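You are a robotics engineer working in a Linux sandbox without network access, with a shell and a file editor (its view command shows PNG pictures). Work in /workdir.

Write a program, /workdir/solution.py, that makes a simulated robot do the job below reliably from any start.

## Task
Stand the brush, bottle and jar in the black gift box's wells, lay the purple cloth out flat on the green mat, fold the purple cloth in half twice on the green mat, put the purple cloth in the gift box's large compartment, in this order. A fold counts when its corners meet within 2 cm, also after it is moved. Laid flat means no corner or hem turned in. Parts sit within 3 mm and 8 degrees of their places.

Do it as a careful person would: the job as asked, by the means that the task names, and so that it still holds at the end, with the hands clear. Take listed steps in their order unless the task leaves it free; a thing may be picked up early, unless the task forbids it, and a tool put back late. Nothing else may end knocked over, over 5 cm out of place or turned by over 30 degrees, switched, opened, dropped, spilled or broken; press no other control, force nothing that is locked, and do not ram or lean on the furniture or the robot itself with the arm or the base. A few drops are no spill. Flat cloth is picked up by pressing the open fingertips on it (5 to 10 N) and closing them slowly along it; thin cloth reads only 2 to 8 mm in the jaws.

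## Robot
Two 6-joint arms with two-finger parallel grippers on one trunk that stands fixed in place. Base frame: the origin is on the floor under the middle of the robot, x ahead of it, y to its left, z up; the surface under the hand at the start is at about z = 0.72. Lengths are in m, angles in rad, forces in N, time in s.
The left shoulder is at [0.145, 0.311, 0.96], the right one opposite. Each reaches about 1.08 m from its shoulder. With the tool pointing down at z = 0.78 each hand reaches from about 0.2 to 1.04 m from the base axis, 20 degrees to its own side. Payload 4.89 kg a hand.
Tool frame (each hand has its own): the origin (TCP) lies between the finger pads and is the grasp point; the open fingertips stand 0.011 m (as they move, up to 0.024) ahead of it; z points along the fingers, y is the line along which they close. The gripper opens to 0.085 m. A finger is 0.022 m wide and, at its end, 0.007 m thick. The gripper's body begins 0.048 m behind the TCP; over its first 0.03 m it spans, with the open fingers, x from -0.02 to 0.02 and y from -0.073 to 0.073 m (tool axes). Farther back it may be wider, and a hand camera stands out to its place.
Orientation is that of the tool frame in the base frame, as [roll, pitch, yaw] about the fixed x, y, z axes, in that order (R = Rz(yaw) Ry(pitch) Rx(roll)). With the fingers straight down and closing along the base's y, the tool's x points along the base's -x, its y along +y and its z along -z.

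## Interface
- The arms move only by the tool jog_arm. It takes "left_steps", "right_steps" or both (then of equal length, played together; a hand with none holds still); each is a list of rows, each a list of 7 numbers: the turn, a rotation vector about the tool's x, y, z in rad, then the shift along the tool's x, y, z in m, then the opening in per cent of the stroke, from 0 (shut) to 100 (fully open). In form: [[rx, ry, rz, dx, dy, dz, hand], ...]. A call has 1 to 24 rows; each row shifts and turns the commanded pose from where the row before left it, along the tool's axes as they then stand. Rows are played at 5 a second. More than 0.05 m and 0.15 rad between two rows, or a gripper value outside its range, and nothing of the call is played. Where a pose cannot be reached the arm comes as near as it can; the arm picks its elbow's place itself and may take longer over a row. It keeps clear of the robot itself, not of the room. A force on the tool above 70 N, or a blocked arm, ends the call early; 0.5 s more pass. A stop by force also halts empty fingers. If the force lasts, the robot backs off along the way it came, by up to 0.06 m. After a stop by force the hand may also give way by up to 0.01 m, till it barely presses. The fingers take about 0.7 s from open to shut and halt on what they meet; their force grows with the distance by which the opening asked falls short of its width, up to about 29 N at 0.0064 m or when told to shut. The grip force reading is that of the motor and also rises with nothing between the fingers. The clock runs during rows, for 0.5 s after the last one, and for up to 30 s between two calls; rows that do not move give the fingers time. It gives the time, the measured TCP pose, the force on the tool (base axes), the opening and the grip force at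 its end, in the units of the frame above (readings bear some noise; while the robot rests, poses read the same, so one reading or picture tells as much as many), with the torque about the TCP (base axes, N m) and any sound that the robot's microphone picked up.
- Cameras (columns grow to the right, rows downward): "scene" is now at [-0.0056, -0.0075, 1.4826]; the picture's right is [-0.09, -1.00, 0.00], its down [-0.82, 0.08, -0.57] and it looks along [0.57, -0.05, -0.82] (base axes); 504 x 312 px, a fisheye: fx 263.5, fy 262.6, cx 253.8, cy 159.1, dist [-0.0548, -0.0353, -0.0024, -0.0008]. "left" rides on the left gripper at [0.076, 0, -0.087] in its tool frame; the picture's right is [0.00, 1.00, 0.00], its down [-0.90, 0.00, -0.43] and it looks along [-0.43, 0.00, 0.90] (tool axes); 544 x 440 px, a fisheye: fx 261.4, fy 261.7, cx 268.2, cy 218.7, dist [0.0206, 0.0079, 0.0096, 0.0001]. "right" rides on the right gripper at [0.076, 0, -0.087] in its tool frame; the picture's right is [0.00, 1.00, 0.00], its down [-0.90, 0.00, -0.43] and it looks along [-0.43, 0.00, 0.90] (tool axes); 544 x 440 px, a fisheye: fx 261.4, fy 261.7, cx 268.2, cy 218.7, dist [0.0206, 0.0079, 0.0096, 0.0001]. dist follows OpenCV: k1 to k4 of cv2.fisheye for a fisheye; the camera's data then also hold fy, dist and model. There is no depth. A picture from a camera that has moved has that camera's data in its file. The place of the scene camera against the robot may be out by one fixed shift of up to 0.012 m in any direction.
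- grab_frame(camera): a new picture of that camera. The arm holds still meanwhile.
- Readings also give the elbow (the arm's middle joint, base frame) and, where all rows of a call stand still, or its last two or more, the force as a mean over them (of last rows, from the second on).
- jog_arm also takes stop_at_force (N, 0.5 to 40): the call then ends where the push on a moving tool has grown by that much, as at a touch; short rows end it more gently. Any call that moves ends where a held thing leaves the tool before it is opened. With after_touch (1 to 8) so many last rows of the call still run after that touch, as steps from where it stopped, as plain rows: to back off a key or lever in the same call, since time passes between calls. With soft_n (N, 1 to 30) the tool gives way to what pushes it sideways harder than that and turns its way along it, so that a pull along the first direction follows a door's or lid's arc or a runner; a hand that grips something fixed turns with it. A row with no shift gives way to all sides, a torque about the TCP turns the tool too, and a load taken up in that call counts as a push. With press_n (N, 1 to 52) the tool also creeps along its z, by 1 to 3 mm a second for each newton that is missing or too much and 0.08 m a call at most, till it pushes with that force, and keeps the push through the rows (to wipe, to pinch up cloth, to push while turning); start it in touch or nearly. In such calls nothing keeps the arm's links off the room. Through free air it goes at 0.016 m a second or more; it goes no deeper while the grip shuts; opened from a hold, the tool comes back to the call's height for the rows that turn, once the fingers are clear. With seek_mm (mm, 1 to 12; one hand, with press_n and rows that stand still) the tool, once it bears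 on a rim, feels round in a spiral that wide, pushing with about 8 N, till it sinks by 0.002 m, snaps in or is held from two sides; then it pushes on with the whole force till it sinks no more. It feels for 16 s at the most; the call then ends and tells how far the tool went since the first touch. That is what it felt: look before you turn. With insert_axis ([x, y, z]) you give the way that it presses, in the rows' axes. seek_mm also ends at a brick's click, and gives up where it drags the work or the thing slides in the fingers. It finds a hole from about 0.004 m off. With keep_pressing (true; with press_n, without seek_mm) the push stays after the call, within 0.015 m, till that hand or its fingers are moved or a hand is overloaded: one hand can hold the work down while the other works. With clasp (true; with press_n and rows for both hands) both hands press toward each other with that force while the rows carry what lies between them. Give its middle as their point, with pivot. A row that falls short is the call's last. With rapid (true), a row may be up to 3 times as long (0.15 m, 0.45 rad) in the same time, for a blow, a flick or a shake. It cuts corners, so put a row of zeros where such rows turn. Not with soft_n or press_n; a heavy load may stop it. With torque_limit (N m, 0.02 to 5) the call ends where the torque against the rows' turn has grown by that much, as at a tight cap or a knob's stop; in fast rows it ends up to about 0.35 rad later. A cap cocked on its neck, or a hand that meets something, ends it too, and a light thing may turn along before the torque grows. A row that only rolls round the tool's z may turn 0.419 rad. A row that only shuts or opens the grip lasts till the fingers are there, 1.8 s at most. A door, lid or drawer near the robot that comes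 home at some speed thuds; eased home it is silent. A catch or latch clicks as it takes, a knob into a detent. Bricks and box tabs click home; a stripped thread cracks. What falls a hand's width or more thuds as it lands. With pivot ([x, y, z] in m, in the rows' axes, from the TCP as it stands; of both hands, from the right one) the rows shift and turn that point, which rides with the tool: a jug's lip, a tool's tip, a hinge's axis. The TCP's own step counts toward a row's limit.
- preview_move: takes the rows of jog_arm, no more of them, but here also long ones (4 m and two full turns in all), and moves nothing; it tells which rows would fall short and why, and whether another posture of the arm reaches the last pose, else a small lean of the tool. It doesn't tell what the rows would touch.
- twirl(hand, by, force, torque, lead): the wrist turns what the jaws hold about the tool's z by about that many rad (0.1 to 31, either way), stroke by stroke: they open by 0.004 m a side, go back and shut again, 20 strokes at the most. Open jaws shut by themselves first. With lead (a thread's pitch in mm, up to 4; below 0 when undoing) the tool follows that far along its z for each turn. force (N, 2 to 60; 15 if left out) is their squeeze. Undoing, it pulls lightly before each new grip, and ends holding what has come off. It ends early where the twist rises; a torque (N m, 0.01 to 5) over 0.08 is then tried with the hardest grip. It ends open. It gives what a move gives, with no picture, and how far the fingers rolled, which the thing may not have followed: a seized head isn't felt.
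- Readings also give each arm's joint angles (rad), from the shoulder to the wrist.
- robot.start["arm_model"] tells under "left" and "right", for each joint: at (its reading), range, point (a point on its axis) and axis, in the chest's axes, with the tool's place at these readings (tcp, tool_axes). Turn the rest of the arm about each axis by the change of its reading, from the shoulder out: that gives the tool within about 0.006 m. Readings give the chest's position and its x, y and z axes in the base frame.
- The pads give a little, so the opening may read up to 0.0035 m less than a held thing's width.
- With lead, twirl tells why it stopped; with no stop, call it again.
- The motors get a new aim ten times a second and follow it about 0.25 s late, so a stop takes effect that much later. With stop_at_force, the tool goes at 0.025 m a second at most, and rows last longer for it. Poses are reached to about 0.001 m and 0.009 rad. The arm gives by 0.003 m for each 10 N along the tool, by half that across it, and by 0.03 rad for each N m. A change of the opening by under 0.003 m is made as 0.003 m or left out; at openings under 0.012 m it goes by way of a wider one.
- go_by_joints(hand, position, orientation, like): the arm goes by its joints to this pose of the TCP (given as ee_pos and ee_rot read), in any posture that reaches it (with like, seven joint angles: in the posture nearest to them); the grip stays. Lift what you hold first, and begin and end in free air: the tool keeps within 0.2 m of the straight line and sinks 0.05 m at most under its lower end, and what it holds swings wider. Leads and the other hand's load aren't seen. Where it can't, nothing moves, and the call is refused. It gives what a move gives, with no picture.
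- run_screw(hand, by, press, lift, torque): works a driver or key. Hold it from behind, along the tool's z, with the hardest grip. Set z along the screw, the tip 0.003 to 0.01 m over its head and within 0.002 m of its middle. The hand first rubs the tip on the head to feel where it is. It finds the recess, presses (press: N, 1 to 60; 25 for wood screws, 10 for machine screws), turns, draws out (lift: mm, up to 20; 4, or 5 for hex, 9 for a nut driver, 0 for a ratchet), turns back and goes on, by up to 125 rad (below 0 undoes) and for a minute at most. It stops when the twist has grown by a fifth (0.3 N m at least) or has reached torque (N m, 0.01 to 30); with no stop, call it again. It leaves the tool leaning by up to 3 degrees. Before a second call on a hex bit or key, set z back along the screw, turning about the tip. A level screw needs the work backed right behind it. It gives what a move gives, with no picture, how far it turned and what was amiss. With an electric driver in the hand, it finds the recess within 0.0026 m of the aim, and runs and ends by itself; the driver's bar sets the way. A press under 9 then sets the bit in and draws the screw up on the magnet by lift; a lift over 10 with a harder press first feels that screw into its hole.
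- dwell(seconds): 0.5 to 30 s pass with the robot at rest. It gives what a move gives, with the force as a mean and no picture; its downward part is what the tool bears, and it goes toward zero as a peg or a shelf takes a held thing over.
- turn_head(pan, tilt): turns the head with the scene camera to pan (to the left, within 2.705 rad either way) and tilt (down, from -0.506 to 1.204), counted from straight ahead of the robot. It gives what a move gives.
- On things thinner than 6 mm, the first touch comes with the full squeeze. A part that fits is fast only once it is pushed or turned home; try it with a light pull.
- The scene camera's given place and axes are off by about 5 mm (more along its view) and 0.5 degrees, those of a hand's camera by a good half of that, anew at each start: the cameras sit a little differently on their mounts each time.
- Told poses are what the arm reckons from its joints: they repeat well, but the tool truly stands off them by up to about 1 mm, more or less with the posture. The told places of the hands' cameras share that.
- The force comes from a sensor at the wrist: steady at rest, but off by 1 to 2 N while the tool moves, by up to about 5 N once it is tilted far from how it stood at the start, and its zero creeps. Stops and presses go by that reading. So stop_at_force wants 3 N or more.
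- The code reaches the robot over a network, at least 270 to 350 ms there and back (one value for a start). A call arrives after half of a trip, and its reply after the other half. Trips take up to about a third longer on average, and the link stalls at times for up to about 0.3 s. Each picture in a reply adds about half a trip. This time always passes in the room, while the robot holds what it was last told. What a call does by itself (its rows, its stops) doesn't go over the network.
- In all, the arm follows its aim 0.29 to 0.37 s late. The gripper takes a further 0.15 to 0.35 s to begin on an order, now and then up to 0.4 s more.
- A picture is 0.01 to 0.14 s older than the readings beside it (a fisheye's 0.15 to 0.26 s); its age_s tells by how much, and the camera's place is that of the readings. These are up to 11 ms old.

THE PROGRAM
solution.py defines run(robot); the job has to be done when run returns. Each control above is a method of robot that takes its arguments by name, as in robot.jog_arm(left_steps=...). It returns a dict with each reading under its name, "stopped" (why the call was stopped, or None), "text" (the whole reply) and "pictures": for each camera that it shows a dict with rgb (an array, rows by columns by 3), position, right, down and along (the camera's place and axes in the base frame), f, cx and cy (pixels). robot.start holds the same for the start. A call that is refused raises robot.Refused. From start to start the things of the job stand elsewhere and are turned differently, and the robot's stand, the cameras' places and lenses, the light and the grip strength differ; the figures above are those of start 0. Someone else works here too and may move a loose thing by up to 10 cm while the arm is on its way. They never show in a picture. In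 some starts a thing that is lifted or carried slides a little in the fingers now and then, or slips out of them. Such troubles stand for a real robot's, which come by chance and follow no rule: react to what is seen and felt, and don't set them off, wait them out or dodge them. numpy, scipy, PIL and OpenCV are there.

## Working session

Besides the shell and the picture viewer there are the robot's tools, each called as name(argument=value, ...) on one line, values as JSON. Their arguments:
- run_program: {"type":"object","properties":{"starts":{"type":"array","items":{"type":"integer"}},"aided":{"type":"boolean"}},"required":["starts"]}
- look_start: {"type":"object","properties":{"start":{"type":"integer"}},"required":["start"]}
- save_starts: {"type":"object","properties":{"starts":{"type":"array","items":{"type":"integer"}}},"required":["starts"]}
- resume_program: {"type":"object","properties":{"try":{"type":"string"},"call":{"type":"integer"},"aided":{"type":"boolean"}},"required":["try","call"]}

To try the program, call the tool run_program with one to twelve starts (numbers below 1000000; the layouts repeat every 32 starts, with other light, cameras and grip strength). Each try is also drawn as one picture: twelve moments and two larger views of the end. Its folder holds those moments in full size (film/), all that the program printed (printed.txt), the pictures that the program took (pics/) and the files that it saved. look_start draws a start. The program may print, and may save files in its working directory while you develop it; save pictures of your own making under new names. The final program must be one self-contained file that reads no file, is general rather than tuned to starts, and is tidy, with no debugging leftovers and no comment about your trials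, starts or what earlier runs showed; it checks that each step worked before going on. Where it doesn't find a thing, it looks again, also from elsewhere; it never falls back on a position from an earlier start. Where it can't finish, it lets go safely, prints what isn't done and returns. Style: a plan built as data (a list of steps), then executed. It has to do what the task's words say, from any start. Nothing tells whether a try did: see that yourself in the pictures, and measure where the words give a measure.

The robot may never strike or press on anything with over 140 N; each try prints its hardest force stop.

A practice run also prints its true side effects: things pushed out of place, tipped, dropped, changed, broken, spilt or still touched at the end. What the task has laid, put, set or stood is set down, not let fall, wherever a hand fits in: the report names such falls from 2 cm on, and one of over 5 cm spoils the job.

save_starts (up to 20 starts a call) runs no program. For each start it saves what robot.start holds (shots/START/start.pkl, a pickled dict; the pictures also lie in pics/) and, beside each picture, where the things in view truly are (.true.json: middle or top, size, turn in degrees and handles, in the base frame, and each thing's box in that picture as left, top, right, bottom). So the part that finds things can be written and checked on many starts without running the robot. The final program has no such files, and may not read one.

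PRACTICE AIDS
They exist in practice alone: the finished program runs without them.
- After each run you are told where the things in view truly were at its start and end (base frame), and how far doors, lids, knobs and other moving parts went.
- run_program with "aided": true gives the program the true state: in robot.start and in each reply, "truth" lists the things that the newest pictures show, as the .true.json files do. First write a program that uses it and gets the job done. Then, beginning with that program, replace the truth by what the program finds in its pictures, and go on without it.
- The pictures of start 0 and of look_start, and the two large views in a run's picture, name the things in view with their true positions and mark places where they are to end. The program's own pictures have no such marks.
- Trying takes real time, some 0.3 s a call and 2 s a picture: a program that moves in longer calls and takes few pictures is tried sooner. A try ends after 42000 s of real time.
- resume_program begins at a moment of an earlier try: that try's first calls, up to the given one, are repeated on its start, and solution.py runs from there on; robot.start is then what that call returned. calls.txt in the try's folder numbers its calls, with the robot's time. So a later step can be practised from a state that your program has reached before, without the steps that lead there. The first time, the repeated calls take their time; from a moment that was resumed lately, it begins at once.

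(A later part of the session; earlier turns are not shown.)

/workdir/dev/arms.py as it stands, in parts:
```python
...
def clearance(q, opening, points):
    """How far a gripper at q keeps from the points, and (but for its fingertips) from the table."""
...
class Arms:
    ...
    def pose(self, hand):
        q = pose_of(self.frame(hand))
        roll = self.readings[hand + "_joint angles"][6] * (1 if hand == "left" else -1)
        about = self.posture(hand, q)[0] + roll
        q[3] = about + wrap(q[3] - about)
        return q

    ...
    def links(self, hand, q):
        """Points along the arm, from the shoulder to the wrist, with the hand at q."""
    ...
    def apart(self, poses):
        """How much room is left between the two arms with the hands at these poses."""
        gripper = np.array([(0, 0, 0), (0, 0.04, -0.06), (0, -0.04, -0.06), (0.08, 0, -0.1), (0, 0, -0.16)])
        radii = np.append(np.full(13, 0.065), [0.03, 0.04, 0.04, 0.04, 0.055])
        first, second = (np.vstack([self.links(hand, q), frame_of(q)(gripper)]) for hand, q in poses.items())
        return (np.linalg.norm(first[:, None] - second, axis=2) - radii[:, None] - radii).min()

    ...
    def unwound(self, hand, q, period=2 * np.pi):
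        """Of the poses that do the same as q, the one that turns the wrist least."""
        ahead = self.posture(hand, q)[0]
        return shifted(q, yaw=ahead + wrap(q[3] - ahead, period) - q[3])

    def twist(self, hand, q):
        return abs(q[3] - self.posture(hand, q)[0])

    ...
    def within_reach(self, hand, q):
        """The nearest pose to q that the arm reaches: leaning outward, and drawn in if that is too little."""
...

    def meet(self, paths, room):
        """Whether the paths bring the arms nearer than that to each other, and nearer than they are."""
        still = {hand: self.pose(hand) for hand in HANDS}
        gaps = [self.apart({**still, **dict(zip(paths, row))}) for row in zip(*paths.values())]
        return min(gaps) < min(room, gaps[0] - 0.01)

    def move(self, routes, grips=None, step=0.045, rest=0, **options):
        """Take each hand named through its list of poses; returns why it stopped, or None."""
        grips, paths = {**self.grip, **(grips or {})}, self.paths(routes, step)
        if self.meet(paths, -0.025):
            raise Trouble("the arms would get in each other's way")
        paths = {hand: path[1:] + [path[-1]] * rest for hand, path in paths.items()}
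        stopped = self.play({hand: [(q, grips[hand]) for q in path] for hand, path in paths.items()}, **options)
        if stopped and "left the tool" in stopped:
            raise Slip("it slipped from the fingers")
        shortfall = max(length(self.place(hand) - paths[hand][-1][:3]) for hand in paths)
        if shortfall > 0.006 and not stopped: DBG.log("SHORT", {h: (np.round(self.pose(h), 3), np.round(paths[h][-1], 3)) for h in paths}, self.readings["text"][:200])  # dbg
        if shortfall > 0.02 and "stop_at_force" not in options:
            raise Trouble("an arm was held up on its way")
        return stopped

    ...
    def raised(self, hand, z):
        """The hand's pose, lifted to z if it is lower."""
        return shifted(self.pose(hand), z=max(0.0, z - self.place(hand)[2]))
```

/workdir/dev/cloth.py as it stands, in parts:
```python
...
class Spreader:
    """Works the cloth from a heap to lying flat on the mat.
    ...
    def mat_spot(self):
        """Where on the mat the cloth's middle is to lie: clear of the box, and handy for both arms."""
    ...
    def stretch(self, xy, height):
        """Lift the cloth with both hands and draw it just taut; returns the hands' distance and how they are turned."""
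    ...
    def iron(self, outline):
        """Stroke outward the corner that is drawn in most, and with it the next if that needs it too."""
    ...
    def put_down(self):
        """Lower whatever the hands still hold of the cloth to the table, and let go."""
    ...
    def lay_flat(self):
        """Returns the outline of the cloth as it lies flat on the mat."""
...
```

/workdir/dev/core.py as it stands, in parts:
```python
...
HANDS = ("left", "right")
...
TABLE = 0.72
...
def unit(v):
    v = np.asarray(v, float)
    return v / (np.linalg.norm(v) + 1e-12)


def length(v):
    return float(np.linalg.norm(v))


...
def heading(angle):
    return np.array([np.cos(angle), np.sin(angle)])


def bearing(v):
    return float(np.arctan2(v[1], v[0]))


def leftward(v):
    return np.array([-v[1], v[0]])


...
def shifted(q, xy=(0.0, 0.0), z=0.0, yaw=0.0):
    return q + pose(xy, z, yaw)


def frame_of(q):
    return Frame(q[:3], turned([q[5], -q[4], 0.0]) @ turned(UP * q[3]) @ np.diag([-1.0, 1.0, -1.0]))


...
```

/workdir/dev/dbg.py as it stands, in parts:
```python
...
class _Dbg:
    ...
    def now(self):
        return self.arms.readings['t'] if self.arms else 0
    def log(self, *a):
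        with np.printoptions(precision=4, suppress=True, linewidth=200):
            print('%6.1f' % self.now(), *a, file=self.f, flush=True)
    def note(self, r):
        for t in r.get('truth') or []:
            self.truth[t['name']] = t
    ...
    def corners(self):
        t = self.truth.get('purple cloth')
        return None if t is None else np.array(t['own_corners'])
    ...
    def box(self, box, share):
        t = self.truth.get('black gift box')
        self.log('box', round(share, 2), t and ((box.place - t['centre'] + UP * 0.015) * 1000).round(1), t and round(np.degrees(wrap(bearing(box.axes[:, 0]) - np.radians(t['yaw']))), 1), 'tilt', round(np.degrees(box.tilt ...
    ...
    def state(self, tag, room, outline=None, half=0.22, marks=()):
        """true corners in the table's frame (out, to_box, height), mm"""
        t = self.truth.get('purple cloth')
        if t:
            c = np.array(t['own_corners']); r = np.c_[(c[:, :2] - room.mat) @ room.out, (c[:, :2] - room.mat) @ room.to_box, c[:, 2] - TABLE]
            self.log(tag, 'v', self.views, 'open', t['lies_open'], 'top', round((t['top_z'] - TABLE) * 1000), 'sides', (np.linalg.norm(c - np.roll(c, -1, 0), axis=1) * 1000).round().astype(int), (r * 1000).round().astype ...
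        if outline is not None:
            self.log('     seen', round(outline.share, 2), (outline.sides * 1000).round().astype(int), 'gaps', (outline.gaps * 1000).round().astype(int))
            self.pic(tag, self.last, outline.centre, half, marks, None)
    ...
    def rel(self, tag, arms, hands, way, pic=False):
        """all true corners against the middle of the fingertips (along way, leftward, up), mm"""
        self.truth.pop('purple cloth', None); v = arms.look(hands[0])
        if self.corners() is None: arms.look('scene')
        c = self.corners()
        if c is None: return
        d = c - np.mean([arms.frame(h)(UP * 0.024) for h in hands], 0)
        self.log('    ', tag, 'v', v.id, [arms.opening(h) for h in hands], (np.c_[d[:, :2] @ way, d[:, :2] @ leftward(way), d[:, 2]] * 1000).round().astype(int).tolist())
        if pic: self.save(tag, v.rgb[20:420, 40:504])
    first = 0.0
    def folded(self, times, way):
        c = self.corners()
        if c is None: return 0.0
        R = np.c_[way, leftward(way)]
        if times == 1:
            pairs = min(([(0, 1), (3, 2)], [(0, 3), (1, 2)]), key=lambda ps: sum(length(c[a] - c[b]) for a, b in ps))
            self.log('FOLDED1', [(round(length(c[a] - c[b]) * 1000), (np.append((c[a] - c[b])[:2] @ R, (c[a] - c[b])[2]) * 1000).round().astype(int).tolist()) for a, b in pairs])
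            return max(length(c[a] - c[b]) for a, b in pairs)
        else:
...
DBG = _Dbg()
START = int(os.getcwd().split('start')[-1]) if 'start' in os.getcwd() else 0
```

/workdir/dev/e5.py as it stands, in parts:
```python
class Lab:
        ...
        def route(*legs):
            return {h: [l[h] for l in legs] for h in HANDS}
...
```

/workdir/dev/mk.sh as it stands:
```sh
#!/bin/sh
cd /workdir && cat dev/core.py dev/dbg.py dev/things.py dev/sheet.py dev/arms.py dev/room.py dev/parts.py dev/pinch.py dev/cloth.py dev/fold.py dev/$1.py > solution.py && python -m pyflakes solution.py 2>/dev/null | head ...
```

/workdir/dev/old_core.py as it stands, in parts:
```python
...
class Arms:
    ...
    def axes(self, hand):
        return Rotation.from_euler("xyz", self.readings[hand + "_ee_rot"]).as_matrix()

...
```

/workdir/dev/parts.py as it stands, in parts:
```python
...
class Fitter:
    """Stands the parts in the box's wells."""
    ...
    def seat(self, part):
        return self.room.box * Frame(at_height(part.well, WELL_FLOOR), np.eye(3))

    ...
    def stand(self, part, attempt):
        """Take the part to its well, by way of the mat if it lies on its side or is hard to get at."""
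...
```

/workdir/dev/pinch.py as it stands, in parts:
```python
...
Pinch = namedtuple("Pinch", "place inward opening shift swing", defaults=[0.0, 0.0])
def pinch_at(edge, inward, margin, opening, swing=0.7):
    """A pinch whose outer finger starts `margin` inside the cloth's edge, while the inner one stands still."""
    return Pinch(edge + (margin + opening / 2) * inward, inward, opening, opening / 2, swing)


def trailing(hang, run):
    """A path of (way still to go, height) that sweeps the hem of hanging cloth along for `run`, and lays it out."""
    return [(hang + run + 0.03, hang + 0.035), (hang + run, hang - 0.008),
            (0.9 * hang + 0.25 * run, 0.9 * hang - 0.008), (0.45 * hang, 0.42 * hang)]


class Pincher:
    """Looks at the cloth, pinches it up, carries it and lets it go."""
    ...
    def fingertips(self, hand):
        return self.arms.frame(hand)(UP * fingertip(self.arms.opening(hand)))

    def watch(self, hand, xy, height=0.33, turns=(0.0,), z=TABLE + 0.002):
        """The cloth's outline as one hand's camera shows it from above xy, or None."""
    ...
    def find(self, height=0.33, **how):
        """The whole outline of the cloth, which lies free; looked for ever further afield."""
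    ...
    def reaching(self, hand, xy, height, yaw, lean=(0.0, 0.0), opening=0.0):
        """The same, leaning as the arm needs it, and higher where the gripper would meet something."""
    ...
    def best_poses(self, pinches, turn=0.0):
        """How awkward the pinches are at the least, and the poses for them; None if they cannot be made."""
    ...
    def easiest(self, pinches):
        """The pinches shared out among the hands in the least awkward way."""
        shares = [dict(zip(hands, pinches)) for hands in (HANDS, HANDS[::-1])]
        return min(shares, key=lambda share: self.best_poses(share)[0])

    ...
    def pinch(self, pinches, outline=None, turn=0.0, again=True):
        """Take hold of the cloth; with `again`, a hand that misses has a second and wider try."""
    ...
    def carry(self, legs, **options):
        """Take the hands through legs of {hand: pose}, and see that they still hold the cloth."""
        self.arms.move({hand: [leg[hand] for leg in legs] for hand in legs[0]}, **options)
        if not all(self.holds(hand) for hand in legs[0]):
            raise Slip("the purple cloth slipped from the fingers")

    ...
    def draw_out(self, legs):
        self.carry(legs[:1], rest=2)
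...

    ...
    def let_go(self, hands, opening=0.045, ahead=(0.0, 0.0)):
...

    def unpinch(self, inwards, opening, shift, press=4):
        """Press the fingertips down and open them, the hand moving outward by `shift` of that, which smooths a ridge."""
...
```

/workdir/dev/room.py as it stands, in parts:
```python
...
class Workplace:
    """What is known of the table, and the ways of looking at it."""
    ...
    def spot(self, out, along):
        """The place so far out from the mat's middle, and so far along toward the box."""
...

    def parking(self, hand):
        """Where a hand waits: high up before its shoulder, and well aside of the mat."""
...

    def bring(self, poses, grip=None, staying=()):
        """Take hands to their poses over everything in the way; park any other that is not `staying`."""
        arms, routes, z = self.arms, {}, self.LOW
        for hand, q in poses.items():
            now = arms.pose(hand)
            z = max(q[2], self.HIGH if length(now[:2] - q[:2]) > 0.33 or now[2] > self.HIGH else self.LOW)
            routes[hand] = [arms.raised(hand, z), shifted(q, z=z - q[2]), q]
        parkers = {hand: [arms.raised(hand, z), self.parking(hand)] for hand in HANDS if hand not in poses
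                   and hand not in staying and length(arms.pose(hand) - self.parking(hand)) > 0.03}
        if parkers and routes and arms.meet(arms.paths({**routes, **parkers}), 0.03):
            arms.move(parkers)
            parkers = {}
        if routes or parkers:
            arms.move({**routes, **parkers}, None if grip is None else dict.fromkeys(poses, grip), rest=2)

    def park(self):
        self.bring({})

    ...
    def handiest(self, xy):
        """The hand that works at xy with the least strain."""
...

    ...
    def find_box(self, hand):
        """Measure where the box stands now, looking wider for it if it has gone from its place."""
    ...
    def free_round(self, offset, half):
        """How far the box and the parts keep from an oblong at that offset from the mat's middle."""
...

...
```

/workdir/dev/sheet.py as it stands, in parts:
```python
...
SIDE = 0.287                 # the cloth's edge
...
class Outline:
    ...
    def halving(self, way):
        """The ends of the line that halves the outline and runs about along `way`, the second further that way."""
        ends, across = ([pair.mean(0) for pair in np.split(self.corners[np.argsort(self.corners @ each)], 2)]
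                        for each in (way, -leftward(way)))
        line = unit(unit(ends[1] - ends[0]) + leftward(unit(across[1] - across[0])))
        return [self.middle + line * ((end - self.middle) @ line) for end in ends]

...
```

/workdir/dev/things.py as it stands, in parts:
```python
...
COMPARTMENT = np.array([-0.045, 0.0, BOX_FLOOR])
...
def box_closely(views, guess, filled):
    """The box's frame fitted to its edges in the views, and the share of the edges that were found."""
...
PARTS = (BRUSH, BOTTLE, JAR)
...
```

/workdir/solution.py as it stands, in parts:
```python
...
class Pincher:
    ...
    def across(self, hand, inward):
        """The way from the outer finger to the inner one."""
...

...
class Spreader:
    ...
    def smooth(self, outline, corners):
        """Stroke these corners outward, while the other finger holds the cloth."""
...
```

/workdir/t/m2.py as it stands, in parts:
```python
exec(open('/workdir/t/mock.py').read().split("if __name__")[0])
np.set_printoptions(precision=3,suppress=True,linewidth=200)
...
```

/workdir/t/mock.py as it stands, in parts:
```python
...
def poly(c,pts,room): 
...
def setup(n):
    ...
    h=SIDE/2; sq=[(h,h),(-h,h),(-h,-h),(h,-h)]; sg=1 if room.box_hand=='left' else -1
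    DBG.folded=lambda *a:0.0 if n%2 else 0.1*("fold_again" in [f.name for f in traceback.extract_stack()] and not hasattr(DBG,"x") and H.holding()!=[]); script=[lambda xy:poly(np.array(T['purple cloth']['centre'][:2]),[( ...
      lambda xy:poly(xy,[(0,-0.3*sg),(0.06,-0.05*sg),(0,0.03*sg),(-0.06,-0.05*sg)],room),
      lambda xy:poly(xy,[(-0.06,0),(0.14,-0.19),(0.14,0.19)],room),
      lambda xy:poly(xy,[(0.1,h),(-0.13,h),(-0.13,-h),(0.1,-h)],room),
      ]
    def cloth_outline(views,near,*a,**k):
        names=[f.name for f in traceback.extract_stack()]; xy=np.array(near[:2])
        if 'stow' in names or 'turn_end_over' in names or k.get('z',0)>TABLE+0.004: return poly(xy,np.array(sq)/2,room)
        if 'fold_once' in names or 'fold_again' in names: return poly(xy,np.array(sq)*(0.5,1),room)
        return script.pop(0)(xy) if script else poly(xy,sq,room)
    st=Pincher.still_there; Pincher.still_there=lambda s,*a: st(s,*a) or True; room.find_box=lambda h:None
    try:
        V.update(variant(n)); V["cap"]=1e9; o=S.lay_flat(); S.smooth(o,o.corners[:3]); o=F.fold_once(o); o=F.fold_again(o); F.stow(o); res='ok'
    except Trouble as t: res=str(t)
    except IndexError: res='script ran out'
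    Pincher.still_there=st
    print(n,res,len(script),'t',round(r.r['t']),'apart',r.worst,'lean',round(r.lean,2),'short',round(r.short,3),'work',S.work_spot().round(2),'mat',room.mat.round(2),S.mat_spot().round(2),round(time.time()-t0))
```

```bash
cd /workdir; python - <<'E'
def sub(f,a,b,n=1):
    s=open(f).read(); assert s.count(a)>=1,(f,a); open(f,'w').write(s.replace(a,b) if n==0 else s.replace(a,b,n))
sub('dev/room.py','clouds)\n\n\n','clouds)\n\n')
sub('dev/sheet.py','''        line = unit(unit(ends[1] - ends[0]) + leftward(unit(across[1] - across[0])))
''','''        line = unit(sum(length(each) * each for each in (ends[1] - ends[0], leftward(across[1] - across[0]))))
''')
sub('dev/dbg.py',"'gaps', (outline.gaps * 1000)","'reach', (outline.reaches * 1000)")
sub('dev/dbg.py',"    first = 0.0\n","""    first = 0.0; packet = False
    def closeup(self, tag, hands, xy, height):
        hands.watch(hands.room.handiest(xy), xy, height, (-1.3, 1.3)); self.log('     closeup', tag, 'v', self.views)
""")
E
cat > dev/fold.py <<'E'

# ---------------------------------------------------------------- folding and stowing the cloth

class Folder:
    """Folds the flat cloth twice and puts it in the box.

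    Lifted by the line of the fold, the cloth hangs doubled, and is laid down so.
    """

    def __init__(self, hands):
        self.hands, self.room, self.arms = hands, hands.room, hands.arms
        self.leads = [self.room.to_box, -np.sign(self.room.middle) * self.room.out]

    def place_for(self, out):
        """Where on the mat the middle of the folded cloth is to lie, so far out."""
        room = self.room

        def cost(along):
            return abs(room.spot(out, along) @ room.to_box) + 20 * max(0.055 - room.free_round((0.0, along), (0.21, SIDE / 4)), 0)
        return room.spot(out, min(np.linspace(-0.115, 0.045, 17), key=cost))

    def fold(self, outline, lead, middle):
        """Halve the cloth across `lead`, and lay it round `middle` with the fold ahead."""
        arms, hands = self.arms, self.hands
        inset, opening, run = V["fold"]
        first, second = outline.halving(leftward(lead))
        line = unit(second - first)
        lead = -leftward(line)
        pinches = hands.easiest([Pinch(place, lead, opening) for place in (first + inset * line, second - inset * line)])
        hands.pinch(pinches, outline, again=False)
        DBG.rel("pinched", arms, HANDS, lead, True)  # dbg
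        hang = SIDE / 2 - opening / 2
        shift = middle + lead * (hang - SIDE / 4) - outline.middle
        ends = {hand: hands.fingertips(hand)[:2] + shift + V["taut"] * unit(pinches[hand].place - outline.middle) for hand in HANDS}
        hands.carry([{hand: shifted(arms.pose(hand), z=hang + 0.015) for hand in HANDS}], step=0.025)
        DBG.rel("hanging", arms, HANDS, lead)  # dbg
        turns = {hand: arms.pose(hand)[3:] for hand in HANDS}
        hands.draw_out(hands.legs(ends, turns, lead, trailing(hang, run) + [(0.025, 0.026), (0.0, 0.012)], 0.04))
        DBG.rel("carried", arms, HANDS, lead, True)  # dbg
        hands.let_go(HANDS, 0.04, 0.02 * lead)
        hands.seen_at = middle

    def fold_once(self, outline):
        room, hands = self.room, self.hands
        self.fold(outline, self.leads[0], self.place_for(np.clip(room.middle, -0.045, 0.045)))
        outline = hands.find(0.26, turns=(-1.2, 1.2))
        DBG.state("fold1", room, outline, 0.18); DBG.first = DBG.folded(1, self.leads[0])  # dbg
        return outline

    def fold_again(self, outline):
        room, hands = self.room, self.hands
        self.fold(outline, self.leads[1], self.place_for(np.clip(room.middle, -0.11, 0.11)))
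        outline = hands.find(0.2, turns=(-1.2, 1.2), z=TABLE + 0.005)
        DBG.state("fold2", room, outline, 0.13); DBG.folded(2, self.leads[1]); DBG.closeup("fold2", hands, outline.middle - 0.05 * sum(self.leads), 0.07)  # dbg
        return outline

    def stow(self, outline):
        room, arms, hands = self.room, self.arms, self.hands
        hand = min(HANDS, key=lambda hand: max(arms.stretch(hand, pose(xy, TABLE + 0.05)) for xy in (room.box.place, outline.middle)))
        room.find_box(hand)
        side, margin, opening, aside, shift = V["stow"]
        edge = outline.halving({"open": -self.leads[1], "spine": self.leads[1], "hems": -self.leads[0]}[side])[1]
        way = unit(edge - outline.middle)
        aside *= -np.sign(leftward(way) @ sum(self.leads))
        hands.pinch({hand: pinch_at(edge + aside * leftward(way), -way, margin, opening, 0.0)}, outline, again=False)
        DBG.log("stow pinch", V["stow"]); DBG.rel("pinched3", arms, [hand], way, True)  # dbg
        hang, here, start = SIDE / 2 - margin - opening, hands.fingertips(hand)[:2], arms.pose(hand)
        home, obstacles, options = room.box(COMPARTMENT), room.obstacles(), []
        floor = home[2] - TABLE
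        for quarter in (0, 1, 3):
            lead = heading(bearing(room.box.axes[:, 0]) + quarter * np.pi / 2)
            finish = home[:2] + lead * (hang - SIDE / 4 - 0.004) + aside * leftward(lead)
            yaw = arms.unwound(hand, pose(finish, TABLE, start[3] + bearing(lead) - bearing(way)))[3]
            q = hands.reaching(hand, finish + lead * opening / 2, floor, yaw, opening=opening)
            options.append((2 * length(q[4:]) + 0.2 * abs(yaw - start[3]) + 2 * max(arms.twist(hand, q) - 2.5, 0)
                            + 100 * max(0.012 - clearance(q, opening, obstacles), 0), lead, finish, yaw))
        _, lead, finish, yaw = min(options, key=lambda each: each[0])
        rim = (finish - home[:2]) @ lead + 0.095
        path = [(rim + 0.045, hang + 0.12), (rim + 0.045, hang + 0.02), (rim, hang - 0.005), (rim - 0.045, 0.8 * hang),
                (0.025, 0.042), (-0.008, 0.028), (0.0, 0.014)]
        legs = hands.legs({hand: finish}, {hand: np.array([yaw, 0.0, 0.0])}, lead, [(back, floor + height) for back, height in path])
        lifted = hands.legs({hand: here - way * hang / 2}, {hand: start[3:]}, way, [(0.0, hang), (0.0, hang + 0.13)])
        hands.carry(lifted + legs[:1], step=0.025, rest=2)
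        DBG.rel("hanging3", arms, [hand], lead, True); DBG.box(*box_closely([DBG.last], room.box, room.filled))  # dbg
        hands.draw_out(legs[1:])
        DBG.rel("carried3", arms, [hand], lead, True)  # dbg
        hands.seen_at = home[:2]
        hands.unpinch({hand: -lead}, opening + 0.004, shift, 3)
        outline = hands.find(0.22, turns=(-1.2, 1.2), z=home[2] + 0.005)
        DBG.log("off lead/left", ((outline.middle - home[:2]) @ np.c_[lead, leftward(lead)] * 1000).round()); DBG.state("stowed", room, outline, 0.13); DBG.folded(2, lead); DBG.closeup("stowed", hands, home[:2], 0.12)  # dbg
E
cat > dev/e12.py <<'E'

ORDER = [0, 3, 4, 6, 9, 10, 16, 19, 20, 23, 25, 31]
K = ORDER.index(START) if START in ORDER else 0
ST = [("open", 0.012, 0.045, 0.0, 0.5), ("open", 0.012, 0.045, 0.025, 0.5), ("spine", 0.004, 0.052, 0.0, 0.5), ("open", 0.006, 0.05, 0.012, 0.3)]


def variant(k):
    return dict(back=[0.015, 0.008][k // 6 % 2], pin=[0.75, 0.5][k // 3 % 2], corner=[(0.015, 0.042), (0.011, 0.046)][k % 2], edge=0.0, cap=1180,
                fold=[(0.016, 0.05, 0.06), (0.016, 0.044, 0.03), (0.02, 0.05, 0.09)][k % 3], taut=[0.0, 0.002][k // 2 % 2], stow=ST[k % 4])


V = variant(K)
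PARTS_TOO = True


def run(robot):
    room = Workplace(robot); DBG.arms = room.arms; DBG.note(robot.start); hands = Pincher(room); S = Spreader(hands); fitter = Fitter(room)
    steps = [room.survey, room.calibrate] + [lambda k, p=p: fitter.stand(p, k) for p in PARTS if PARTS_TOO]
    for step in steps:
        for k in range(4):
            try:
                step(k); break
            except Trouble as t:
                DBG.log('TROUBLE', t)
                with contextlib.suppress(Trouble):
                    fitter.put_down()
                    room.arms.move({h: [room.arms.raised(h, room.LOW)] for h in HANDS})
            except Exception:
                DBG.log(traceback.format_exc()); print('crash'); break
    F = Folder(hands)
    DBG.log('PARTS DONE real', time.time() - DBG.t0)
    for k in range(K, K + 60, 5):
        V.update(variant(k)); DBG.log(V)
        try:
            o = S.lay_flat(); DBG.log('FLAT')
            o = F.fold_once(o)
            o = F.fold_again(o)
            DBG.packet = k % 2
            F.stow(o)
        except Trouble as t:
            DBG.log('TROUBLE', t); S.put_down()
        except SystemExit:
            S.put_down(); break
        except Exception:
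            DBG.log(traceback.format_exc()); print('crash'); break
        if DBG.now() > V['cap'] - 120: break
    DBG.log('real', time.time() - DBG.t0)
E
sh dev/mk.sh e12
python - <<'E'
s=open('/workdir/t/mock.py').read()
i=s.index("    DBG.folded=lambda"); j=s.index("      lambda xy:poly(xy,[(0,-0.3*sg)")
s=s[:i]+"    script=[lambda xy:poly(np.array(T['purple cloth']['centre'][:2]),[(0.1,0),(0,0.06),(-0.07,0),(0,-0.08)],room)]*2+[\n"+s[j:]
s=s.replace("if 'stow' in names or 'turn_end_over' in names or k.get","if 'stow' in names or k.get").replace("np.array(sq)*(0.5,1)","np.array(sq)*(1,0.5)")
s=s.replace("o=S.lay_flat(); S.smooth(o,o.corners[:3]); o=F.fold_once(o); o=F.fold_again(o); F.stow(o); res='ok'",
 "o=S.lay_flat(); mark('flat'); o.reaches[:]=(0.19,0.19,0.2,0.2); S.iron(o); o.reaches[:]=(0.2,0.2,0.19,0.19); S.iron(o); mark('iron'); o=F.fold_once(o); mark('f1'); o=F.fold_again(o); mark('f2'); F.stow(o); mark('stow'); res='ok'")
s=s.replace("    st=Pincher.still_there","""    marks=[]
    def mark(t): marks.append('%s %.3f %.2f'%(t,r.worst[0],r.lean)); r.worst=(9,); r.lean=0
    st=Pincher.still_there""")
s=s.replace("'apart',r.worst,'lean',round(r.lean,2),","' | '.join(marks),")
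open('/workdir/t/mock.py','w').write(s)
E
nproc; (for g in "0 3 4 6 8 9 10 11" "12 13 14 16 18 19 20 21" "22 23 24 25 26 27 28 31" "1 2 5 7 15 17 29 30"; do python t/mock.py $g > /tmp/mock_${g%% *}.txt 2>&1 & done; wait; cat /tmp/mock_*.txt | cut -c1-220)
```

```text
2
0 ok 0 t 320 flat -0.007 0.38 | iron -0.020 0.42 | f1 0.016 0.26 | f2 0.055 0.23 | stow 0.281 0.10 short 0.006 work [ 0.5  -0.28] mat [ 0.76 -0.26] [ 0.73 -0.22] 20
3 ok 0 t 324 flat -0.006 0.48 | iron -0.022 0.57 | f1 0.015 0.42 | f2 0.055 0.34 | stow 0.311 0.22 short 0.003 work [ 0.52 -0.33] mat [ 0.76 -0.31] [ 0.73 -0.27] 22
4 the arms would get in each other's way 0 t 210 flat 0.004 0.00 short 0 work [0.5  0.05] mat [0.44 0.01] [ 0.47 -0.  ] 18
6 ok 0 t 356 flat 0.008 0.00 | iron -0.010 0.00 | f1 0.033 0.00 | f2 0.055 0.15 | stow 0.271 0.00 short 0 work [ 0.5  -0.01] mat [ 0.44 -0.09] [ 0.47 -0.05] 22
8 the arms would get in each other's way 0 t 169 flat -0.007 0.30 short 0.008 work [ 0.5  -0.19] mat [ 0.76 -0.21] [ 0.73 -0.17] 16
9 ok 0 t 356 flat 0.008 0.00 | iron -0.013 0.00 | f1 0.028 0.00 | f2 0.055 0.15 | stow 0.287 0.00 short 0 work [0.5  0.09] mat [0.44 0.01] [0.47 0.02] 19
10 the arms would get in each other's way 0 t 170 flat -0.007 0.28 short 0.004 work [ 0.5  -0.23] mat [ 0.76 -0.21] [ 0.73 -0.17] 16
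11 ok 0 t 325 flat -0.007 0.60 | iron -0.023 0.66 | f1 0.017 0.69 | f2 0.052 0.50 | stow 0.192 0.50 short 0.003 work [ 0.5  -0.25] mat [ 0.81 -0.31] [ 0.77 -0.27] 17
1 ok 0 t 334 flat -0.002 0.49 | iron -0.023 0.61 | f1 0.010 0.32 | f2 0.055 0.34 | stow 0.239 0.32 short 0.022 work [ 0.54 -0.37] mat [ 0.76 -0.31] [ 0.72 -0.29] 19
2 ok 0 t 326 flat -0.007 0.61 | iron -0.023 0.66 | f1 0.014 0.71 | f2 0.052 0.50 | stow 0.106 0.76 short 0.005 work [ 0.5  -0.21] mat [ 0.81 -0.31] [ 0.77 -0.27] 20
5 ok 0 t 329 flat -0.007 0.48 | iron -0.022 0.57 | f1 0.015 0.56 | f2 0.047 0.35 | stow 0.088 0.48 short 0.003 work [ 0.5  -0.17] mat [ 0.76 -0.31] [ 0.73 -0.27] 20
7 the arms would get in each other's way 0 t 210 flat 0.008 0.00 short 0 work [0.5  0.05] mat [0.44 0.01] [ 0.47 -0.  ] 19
15 ok 0 t 326 flat -0.003 0.62 | iron -0.023 0.70 | f1 0.014 0.41 | f2 0.055 0.38 | stow 0.325 0.14 short 0.005 work [ 0.53 -0.36] mat [ 0.81 -0.26] [ 0.77 -0.28] 19
17 ok 0 t 320 flat -0.007 0.45 | iron -0.022 0.54 | f1 0.015 0.36 | f2 0.047 0.24 | stow 0.306 0.18 short 0.002 work [ 0.52 -0.32] mat [ 0.76 -0.26] [ 0.73 -0.26] 20
29 ok 0 t 328 flat -0.007 0.48 | iron -0.022 0.57 | f1 0.015 0.56 | f2 0.047 0.35 | stow 0.146 0.34 short 0.003 work [ 0.5  -0.27] mat [ 0.76 -0.31] [ 0.73 -0.27] 19
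30 the arms would get in each other's way 0 t 182 flat 0.004 0.59 short 0.018 work [ 0.54 -0.4 ] mat [ 0.76 -0.36] [ 0.72 -0.33] 14
12 the arms would get in each other's way 0 t 212 flat 0.004 0.00 short 0 work [0.5  0.07] mat [0.44 0.01] [ 0.47 -0.  ] 18
13 ok 0 t 355 flat 0.004 0.00 | iron -0.013 0.00 | f1 0.028 0.00 | f2 0.055 0.15 | stow 0.287 0.00 short 0 work [0.5  0.09] mat [0.44 0.01] [0.47 0.02] 21
14 the arms would get in each other's way 0 t 210 flat 0.004 0.00 short 0 work [0.5  0.03] mat [0.44 0.01] [ 0.47 -0.  ] 18
16 the arms would get in each other's way 0 t 218 flat -0.002 0.67 | iron -0.024 0.22 short 0.008 work [ 0.5  -0.41] mat [ 0.76 -0.41] [ 0.72 -0.36] 19
18 the arms would get in each other's way 0 t 211 flat 0.008 0.00 short 0 work [0.5  0.07] mat [0.44 0.01] [ 0.47 -0.  ] 16
19 the arms would get in each other's way 0 t 217 flat 0.004 0.86 | iron -0.025 0.32 short 0.017 work [ 0.54 -0.44] mat [ 0.81 -0.36] [ 0.76 -0.37] 17
20 ok 0 t 322 flat -0.003 0.47 | iron -0.022 0.54 | f1 0.015 0.36 | f2 0.047 0.24 | stow 0.282 0.00 short 0.013 work [ 0.54 -0.35] mat [ 0.76 -0.21] [ 0.73 -0.26] 19
21 the arms would get in each other's way 0 t 210 flat 0.008 0.00 short 0 work [0.5  0.05] mat [0.44 0.01] [ 0.47 -0.  ] 20
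22 the arms would get in each other's way 0 t 169 flat -0.007 0.28 short 0.004 work [ 0.5  -0.15] mat [ 0.76 -0.21] [ 0.73 -0.17] 15
23 the arms would get in each other's way 0 t 219 flat 0.005 0.73 | iron -0.025 0.27 short 0.01 work [ 0.54 -0.45] mat [ 0.76 -0.41] [ 0.72 -0.38] 19
24 the arms would get in each other's way 0 t 171 flat -0.007 0.55 short 0.007 work [ 0.5  -0.26] mat [ 0.81 -0.26] [ 0.78 -0.22] 16
25 ok 0 t 354 flat 0.004 0.06 | iron 0.001 0.10 | f1 0.036 0.00 | f2 0.055 0.15 | stow 0.280 0.00 short 0.0 work [ 0.5  -0.01] mat [ 0.44 -0.19] [ 0.47 -0.15] 20
26 ok 0 t 322 flat -0.006 0.49 | iron -0.022 0.57 | f1 0.015 0.54 | f2 0.047 0.35 | stow 0.258 0.01 short 0.006 work [ 0.52 -0.33] mat [ 0.76 -0.31] [ 0.73 -0.27] 21
27 the arms would get in each other's way 0 t 172 flat 0.012 0.28 short 0.002 work [ 0.5  -0.13] mat [ 0.76 -0.21] [ 0.73 -0.17] 15
28 ok 0 t 335 flat -0.007 0.70 | iron -0.024 0.82 | f1 0.000 0.68 | f2 0.063 0.67 | stow 0.237 0.36 short 0.003 work [ 0.51 -0.3 ] mat [ 0.81 -0.36] [ 0.77 -0.31] 21
31 ok 0 t 321 flat -0.007 0.24 | iron 0.054 0.00 | f1 0.051 0.00 | f2 0.056 0.24 | stow 0.046 0.54 short 0.0 work [0.56 0.09] mat [0.59 0.04] [0.58 0.08] 21
```

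```bash
cd /workdir; python - <<'E'
s=open('/workdir/t/mock.py').read()
s=s.replace("S.iron(o); o.reaches[:]=(0.2,0.2,0.19,0.19); S.iron(o); mark('iron');","S.iron(o); o=H.find(); o.reaches[:]=(0.2,0.2,0.19,0.19); S.iron(o); o=H.find(); o.reaches[:]=(0.19,0.2,0.19,0.2); S.iron(o); o=H.find(); mark('iron');")
s=s.replace("except Trouble as t: res=str(t)","except Trouble as t: res=str(t)+str([f.name for f in traceback.extract_tb(t.__traceback__)])")
open('/workdir/t/mock.py','w').write(s)
E
(for g in "4 8 10 7 30 12" "16 19 23 24 27 28"; do python t/mock.py $g > /tmp/mockb_${g%% *}.txt 2>&1 & done; wait; cat /tmp/mockb_*.txt | cut -c1-250)
```

```text
16 the arms would get in each other's way['<module>', 'fold_once', 'fold', 'pinch', 'approach', 'bring', 'move'] 0 t 227 flat -0.002 0.67 | iron -0.024 0.77 short 0.008 work [ 0.5  -0.41] mat [ 0.76 -0.41] [ 0.72 -0.36] 9
19 the arms would get in each other's way['<module>', 'fold_once', 'fold', 'pinch', 'approach', 'bring', 'move'] 0 t 218 flat 0.004 0.86 | iron -0.025 0.32 short 0.017 work [ 0.54 -0.44] mat [ 0.81 -0.36] [ 0.76 -0.37] 8
23 the arms would get in each other's way['<module>', 'fold_once', 'fold', 'pinch', 'approach', 'bring', 'move'] 0 t 231 flat 0.005 0.73 | iron -0.025 0.84 short 0.01 work [ 0.54 -0.45] mat [ 0.76 -0.41] [ 0.72 -0.38] 8
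24 the arms would get in each other's way['<module>', 'iron', 'approach', 'bring', 'move'] 0 t 181 flat -0.007 0.55 short 0.007 work [ 0.5  -0.26] mat [ 0.81 -0.26] [ 0.78 -0.22] 7
27 ok 0 t 360 flat 0.012 0.28 | iron -0.025 0.35 | f1 0.013 0.10 | f2 0.055 0.15 | stow 0.302 0.00 short 0.002 work [ 0.5  -0.13] mat [ 0.76 -0.21] [ 0.73 -0.17] 9
28 the arms would get in each other's way['<module>', 'find', 'watch', 'bring', 'move'] 0 t 177 flat -0.007 0.70 short 0.003 work [ 0.51 -0.3 ] mat [ 0.81 -0.36] [ 0.77 -0.31] 7
4 ok 0 t 389 flat 0.004 0.00 | iron -0.005 0.00 | f1 0.028 0.00 | f2 0.055 0.15 | stow 0.312 0.00 short 0 work [0.5  0.05] mat [0.44 0.01] [ 0.47 -0.  ] 10
8 ok 0 t 357 flat -0.007 0.30 | iron -0.025 0.35 | f1 0.018 0.20 | f2 0.047 0.15 | stow 0.307 0.00 short 0.008 work [ 0.5  -0.19] mat [ 0.76 -0.21] [ 0.73 -0.17] 9
10 ok 0 t 356 flat -0.007 0.28 | iron -0.025 0.35 | f1 0.008 0.00 | f2 0.056 0.15 | stow 0.313 0.16 short 0.004 work [ 0.5  -0.23] mat [ 0.76 -0.21] [ 0.73 -0.17] 9
7 ok 0 t 390 flat 0.008 0.00 | iron -0.005 0.00 | f1 0.031 0.00 | f2 0.056 0.15 | stow 0.300 0.00 short 0 work [0.5  0.05] mat [0.44 0.01] [ 0.47 -0.  ] 10
30 the arms would get in each other's way['<module>', 'find', 'watch', 'bring', 'move'] 0 t 182 flat 0.004 0.59 short 0.018 work [ 0.54 -0.4 ] mat [ 0.76 -0.36] [ 0.72 -0.33] 7
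12 ok 0 t 392 flat 0.004 0.00 | iron -0.005 0.00 | f1 0.028 0.00 | f2 0.055 0.15 | stow 0.312 0.00 short 0 work [0.5  0.07] mat [0.44 0.01] [ 0.47 -0.  ] 10
```

```bash
cd /workdir; cat > t/inl.py <<'E'
import sys; sys.argv=sys.argv[:1]
exec(open('/workdir/t/mock.py').read().split("if __name__")[0])
NM=['ua0','ua1','ua2','ua3','elb','f1','f2','f3','f4','w1','w1.5','w2','w3','tcp','g+','g-','cam','gb']
def pair(A,poses):
    g=np.array([(0, 0, 0), (0, 0.04, -0.06), (0, -0.04, -0.06), (0.08, 0, -0.1), (0, 0, -0.16)])
    a,b=(np.vstack([A.links(h,poses[h]),frame_of(poses[h])(g)]) for h in HANDS)
    D=np.linalg.norm(a[:,None]-b,axis=2); i,j=np.unravel_index(D.argmin(),D.shape); return '%s-%s %.3f'%(NM[i],NM[j],D[i,j])
for n in (16,19,23,28,0,8,4,25):
    T,r,room=setup(n); H=Pincher(room); S=Spreader(H); F=Folder(H); A=room.arms
    for p in PARTS: room.parts[p.name]=Fitter(room).seat(p)
    c=S.mat_spot(); P=H.easiest([Pinch(c+s*0.129*room.out,room.to_box,0.05) for s in (-1,1)]); cost,q=H.best_poses(P)
    print(n,c.round(2),round(cost,2),{h:q[h].round(2).tolist() for h in q})
    print('   pinch',pair(A,q),'| +.07',pair(A,{h:A.within_reach(h,shifted(q[h],z=0.07)) for h in q}),'| +.135',pair(A,{h:A.within_reach(h,shifted(q[h],z=0.135)) for h in q}))
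    near=min(q,key=lambda h:q[h][0]); side=-1 if near=='left' else 1
    for z in (0.07,0.135):
      print('   lean',z,[pair(A,{h:A.within_reach(h,shifted(q[h],z=z)+pose((0,0),0,0,(0,side*l*(h==near)))) for h in q}) for l in (0.2,0.4,0.6)])
E
python t/inl.py
```

```text
16 [ 0.72 -0.36] 0.47 {'left': [0.58, -0.36, 0.74, 0.0, 0.32, 0.0], 'right': [0.85, -0.36, 0.74, 0.0, 0.0, 0.0]}
   pinch w3-f3 0.177 | +.07 w3-f2 0.157 | +.135 w3-f2 0.138
   lean 0.07 ['w3-f2 0.194', 'g--cam 0.208', 'g--cam 0.208']
   lean 0.135 ['w3-f2 0.177', 'g--cam 0.208', 'g--cam 0.208']
19 [ 0.76 -0.37] 0.71 {'left': [0.62, -0.37, 0.74, 0.0, 0.56, 0.0], 'right': [0.88, -0.37, 0.74, 0.0, 0.0, 0.0]}
   pinch w3-f2 0.195 | +.07 w3-f2 0.172 | +.135 w3-f1 0.149
   lean 0.07 ['w3-ua3 0.197', 'tcp-cam 0.212', 'tcp-cam 0.212']
   lean 0.135 ['w3-ua3 0.162', 'w3-ua3 0.180', 'tcp-cam 0.212']
23 [ 0.72 -0.38] 0.64 {'left': [0.58, -0.38, 0.74, 0.0, 0.48, 0.0], 'right': [0.85, -0.38, 0.74, 0.0, 0.0, 0.0]}
   pinch w3-f2 0.196 | +.07 w3-f2 0.172 | +.135 w3-f2 0.148
   lean 0.07 ['w3-f2 0.204', 'tcp-cam 0.211', 'tcp-cam 0.211']
   lean 0.135 ['w2-ua2 0.181', 'w3-ua3 0.201', 'tcp-cam 0.211']
28 [ 0.77 -0.31] 0.55 {'left': [0.64, -0.31, 0.74, 0.0, 0.2, 0.0], 'right': [0.9, -0.31, 0.74, -0.0, 0.0, -0.0]}
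   pinch w3-f3 0.159 | +.07 w3-f2 0.148 | +.135 w3-f2 0.140
   lean 0.07 ['w3-f2 0.192', 'g--cam 0.198', 'g--cam 0.197']
   lean 0.135 ['w3-f2 0.183', 'g--cam 0.198', 'g--cam 0.197']
0 [ 0.73 -0.22] 0.34 {'left': [0.6, -0.22, 0.74, 0.0, 0.0, 0.0], 'right': [0.86, -0.22, 0.74, 0.0, 0.0, 0.0]}
   pinch w3-w2 0.159 | +.07 w3-w2 0.159 | +.135 w3-w2 0.159
   lean 0.07 ['w3-w2 0.168', 'g--cam 0.181', 'g--cam 0.180']
   lean 0.135 ['w3-w2 0.168', 'g--cam 0.181', 'g--cam 0.180']
8 [ 0.73 -0.17] 0.32 {'left': [0.6, -0.17, 0.74, 0.0, 0.0, 0.0], 'right': [0.86, -0.17, 0.74, -0.0, 0.0, -0.0]}
   pinch w3-w2 0.160 | +.07 w3-w2 0.160 | +.135 w3-w2 0.160
   lean 0.07 ['w3-w2 0.171', 'g--cam 0.181', 'g--cam 0.180']
   lean 0.135 ['w3-w2 0.171', 'g--cam 0.181', 'g--cam 0.180']
4 [ 0.47 -0.  ] 0.18 {'left': [0.34, -0.0, 0.74, -0.0, 0.0, -0.0], 'right': [0.6, 0.0, 0.74, 0.0, 0.0, 0.0]}
   pinch w3-w2 0.175 | +.07 w3-w2 0.175 | +.135 w3-w2 0.175
   lean 0.07 ['g--cam 0.183', 'g--cam 0.181', 'g--cam 0.180']
   lean 0.135 ['g--cam 0.183', 'g--cam 0.181', 'g--cam 0.180']
25 [ 0.47 -0.15] 0.16 {'right': [0.34, -0.15, 0.74, -0.0, 0.0, -0.0], 'left': [0.6, -0.15, 0.74, 0.0, 0.0, 0.0]}
   pinch cam-g+ 0.187 | +.07 cam-g+ 0.187 | +.135 cam-g+ 0.187
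   lean 0.07 ['cam-g+ 0.183', 'cam-g+ 0.181', 'cam-g+ 0.180']
   lean 0.135 ['cam-g+ 0.183', 'cam-g+ 0.181', 'cam-g+ 0.180']
```

```bash
cd /workdir; python - <<'E'
def sub(f,a,b,n=1):
    s=open(f).read(); assert s.count(a)>=1,(f,a); open(f,'w').write(s.replace(a,b) if n==0 else s.replace(a,b,n))
R='dev/room.py'
s=open(R).read(); i=s.index('    def bring(self'); j=s.index('    def park(self)')
s=s[:i]+'''    def route(self, hand, q, aside):
        """A way to q over everything on the table; it rises and sinks so far `aside`, toward the arm's own side."""
        arms, now = self.arms, self.arms.pose(hand)
        z = max(q[2], self.HIGH if length(now[:2] - q[:2]) > 0.33 or now[2] > self.HIGH else self.LOW)
        if not aside:
            return [arms.raised(hand, z), shifted(q, z=z - q[2]), q]
        side = np.array([0.0, np.copysign(aside, arms.shoulder[hand][1])])
        ends = [shifted(each, z=max(self.LOW - each[2], 0.0)) for each in (now, q)]
        first, last = (shifted(each, side * (each[2] < self.HIGH)) for each in ends)
        return [ends[0], first, shifted(first, z=max(z - first[2], 0.0)), shifted(last, z=z - last[2]), last, ends[1], q]

    def bring(self, poses, grip=None, staying=()):
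        """Take hands to their poses, clear of each other; park any other that is not `staying`."""
        arms = self.arms
        parkers = {hand: self.parking(hand) for hand in HANDS if hand not in poses and hand not in staying
                   and length(arms.pose(hand) - self.parking(hand)) > 0.03}
        if parkers and poses and arms.least_gap({hand: self.route(hand, q, 0.0) for hand, q in {**poses, **parkers}.items()}) < 0.03:
            self.bring(parkers, staying=HANDS)
            parkers = {}
        if poses or parkers:
            for aside in (0.0, 0.12, 0.22):
                routes = {hand: self.route(hand, q, aside) for hand, q in {**poses, **parkers}.items()}
                if arms.least_gap(routes) > -0.002:
                    break
            arms.move(routes, None if grip is None else dict.fromkeys(poses, grip), rest=2)

'''+s[j:]
open(R,'w').write(s)
A='dev/arms.py'
s=open(A).read(); i=s.index('    def meet(self'); j=s.index('    def move(self')
s=s[:i]+'''    def least_gap(self, routes):
        """How near these routes bring the arms to each other, where that is nearer than they are."""
        still, paths = {hand: self.pose(hand) for hand in HANDS}, self.paths(routes)
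        gaps = np.array([self.apart({**still, **dict(zip(paths, row))}) for row in zip(*paths.values())])
        return gaps[gaps < gaps[0] - 0.01].min(initial=np.inf)

'''+s[j:]
s=s.replace("if self.meet(paths, -0.025):","if self.least_gap(routes) < -0.025:")
open(A,'w').write(s)
sub('t/mock.py',"""      lambda xy:poly(xy,[(0.1,h),(-0.13,h),(-0.13,-h),(0.1,-h)],room),""","""      lambda xy:poly(xy,[(h,0.1),(-h,0.1),(-h,-0.1),(h,-0.1)],room),
      lambda xy:poly(xy,[(0.1,h),(-0.13,h),(-0.13,-h),(0.1,-h)],room),""")
sub('t/mock.py',"    marks=[]\n","    marks=[]; DBG.log=lambda *a: a[0]=='TROUBLE' and print('   ',n,a[1],[f.name for f in traceback.extract_tb(a[1].__traceback__)])\n")
E
sh dev/mk.sh e12; (for g in "4 8 10 30 25 31 20" "16 19 23 24 28 6 2"; do python t/mock.py $g > /tmp/mockb_${g%% *}.txt 2>&1 & done; wait; cat /tmp/mockb_4.txt /tmp/mockb_16.txt | cut -c1-250)
```

```text
4 ok 0 t 437 flat -0.019 0.00 | iron 0.006 0.00 | f1 0.036 0.00 | f2 0.055 0.15 | stow 0.312 0.00 short 0 work [0.5  0.05] mat [0.44 0.01] [ 0.47 -0.  ] 12
8 ok 0 t 462 flat -0.007 0.52 | iron -0.025 0.52 | f1 0.018 0.20 | f2 0.047 0.28 | stow 0.307 0.00 short 0.008 work [ 0.5  -0.19] mat [ 0.76 -0.21] [ 0.73 -0.17] 13
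10 ok 0 t 464 flat -0.007 0.51 | iron -0.025 0.52 | f1 0.008 0.00 | f2 0.056 0.28 | stow 0.313 0.16 short 0.004 work [ 0.5  -0.23] mat [ 0.76 -0.21] [ 0.73 -0.17] 14
    30 the arms would get in each other's way ['lay_flat', 'lay_on_mat', 'stretch', 'carry', 'move']
30 ok 0 t 430 flat -0.023 0.82 | iron 0.008 0.84 | f1 0.010 0.64 | f2 0.059 0.61 | stow 0.289 0.00 short 0.018 work [ 0.54 -0.4 ] mat [ 0.76 -0.36] [ 0.72 -0.33] 13
25 ok 0 t 438 flat -0.020 0.06 | iron 0.001 0.37 | f1 0.036 0.08 | f2 0.055 0.15 | stow 0.280 0.00 short 0.0 work [ 0.5  -0.01] mat [ 0.44 -0.19] [ 0.47 -0.15] 12
    31 the arms would get in each other's way ['lay_flat', 'lay_on_mat', 'stretch', 'carry', 'move']
31 ok 0 t 387 flat -0.007 0.66 | iron 0.038 0.31 | f1 0.063 0.00 | f2 0.056 0.24 | stow 0.046 0.54 short 0.0 work [0.56 0.09] mat [0.59 0.04] [0.58 0.08] 11
    20 the arms would get in each other's way ['lay_flat', 'lay_on_mat', 'stretch', 'carry', 'move']
20 ok 0 t 411 flat -0.024 0.69 | iron -0.022 0.70 | f1 0.008 0.36 | f2 0.047 0.38 | stow 0.282 0.00 short 0.013 work [ 0.54 -0.35] mat [ 0.76 -0.21] [ 0.73 -0.26] 12
    16 the arms would get in each other's way ['lay_flat', 'lay_on_mat', 'stretch', 'carry', 'move']
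16 ok 0 t 421 flat -0.026 0.90 | iron -0.024 1.00 | f1 0.006 0.83 | f2 0.062 0.80 | stow 0.349 0.00 short 0.008 work [ 0.5  -0.41] mat [ 0.76 -0.41] [ 0.72 -0.36] 13
    19 the arms would get in each other's way ['lay_flat', 'lay_on_mat', 'stretch', 'carry', 'move']
19 ok 0 t 408 flat -0.026 1.16 | iron -0.025 0.07 | f1 -0.000 0.87 | f2 0.064 0.81 | stow 0.377 0.02 short 0.017 work [ 0.54 -0.44] mat [ 0.81 -0.36] [ 0.76 -0.37] 13
    23 the arms would get in each other's way ['lay_flat', 'lay_on_mat', 'stretch', 'carry', 'move']
23 ok 0 t 426 flat -0.029 1.01 | iron -0.025 1.09 | f1 0.009 1.49 | f2 0.055 0.80 | stow 0.377 0.00 short 0.01 work [ 0.54 -0.45] mat [ 0.76 -0.41] [ 0.72 -0.38] 14
24 the arms would get in each other's way['<module>', 'iron', 'approach', 'bring', 'move'] 0 t 278 flat -0.007 0.77 short 0.007 work [ 0.5  -0.26] mat [ 0.81 -0.26] [ 0.78 -0.22] 12
    28 the arms would get in each other's way ['lay_flat', 'lay_on_mat', 'stretch', 'carry', 'move']
28 ok 0 t 432 flat -0.023 0.95 | iron -0.024 0.99 | f1 0.001 0.68 | f2 0.063 0.81 | stow 0.234 0.36 short 0.004 work [ 0.51 -0.3 ] mat [ 0.81 -0.36] [ 0.77 -0.31] 14
6 ok 0 t 440 flat -0.022 0.00 | iron -0.010 0.12 | f1 0.033 0.00 | f2 0.055 0.15 | stow 0.271 0.00 short 0.0 work [ 0.5  -0.01] mat [ 0.44 -0.09] [ 0.47 -0.05] 13
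2 ok 0 t 480 flat -0.007 0.84 | iron -0.023 0.86 | f1 0.006 0.71 | f2 0.052 0.63 | stow 0.106 0.76 short 0.005 work [ 0.5  -0.21] mat [ 0.81 -0.31] [ 0.77 -0.27] 15
```

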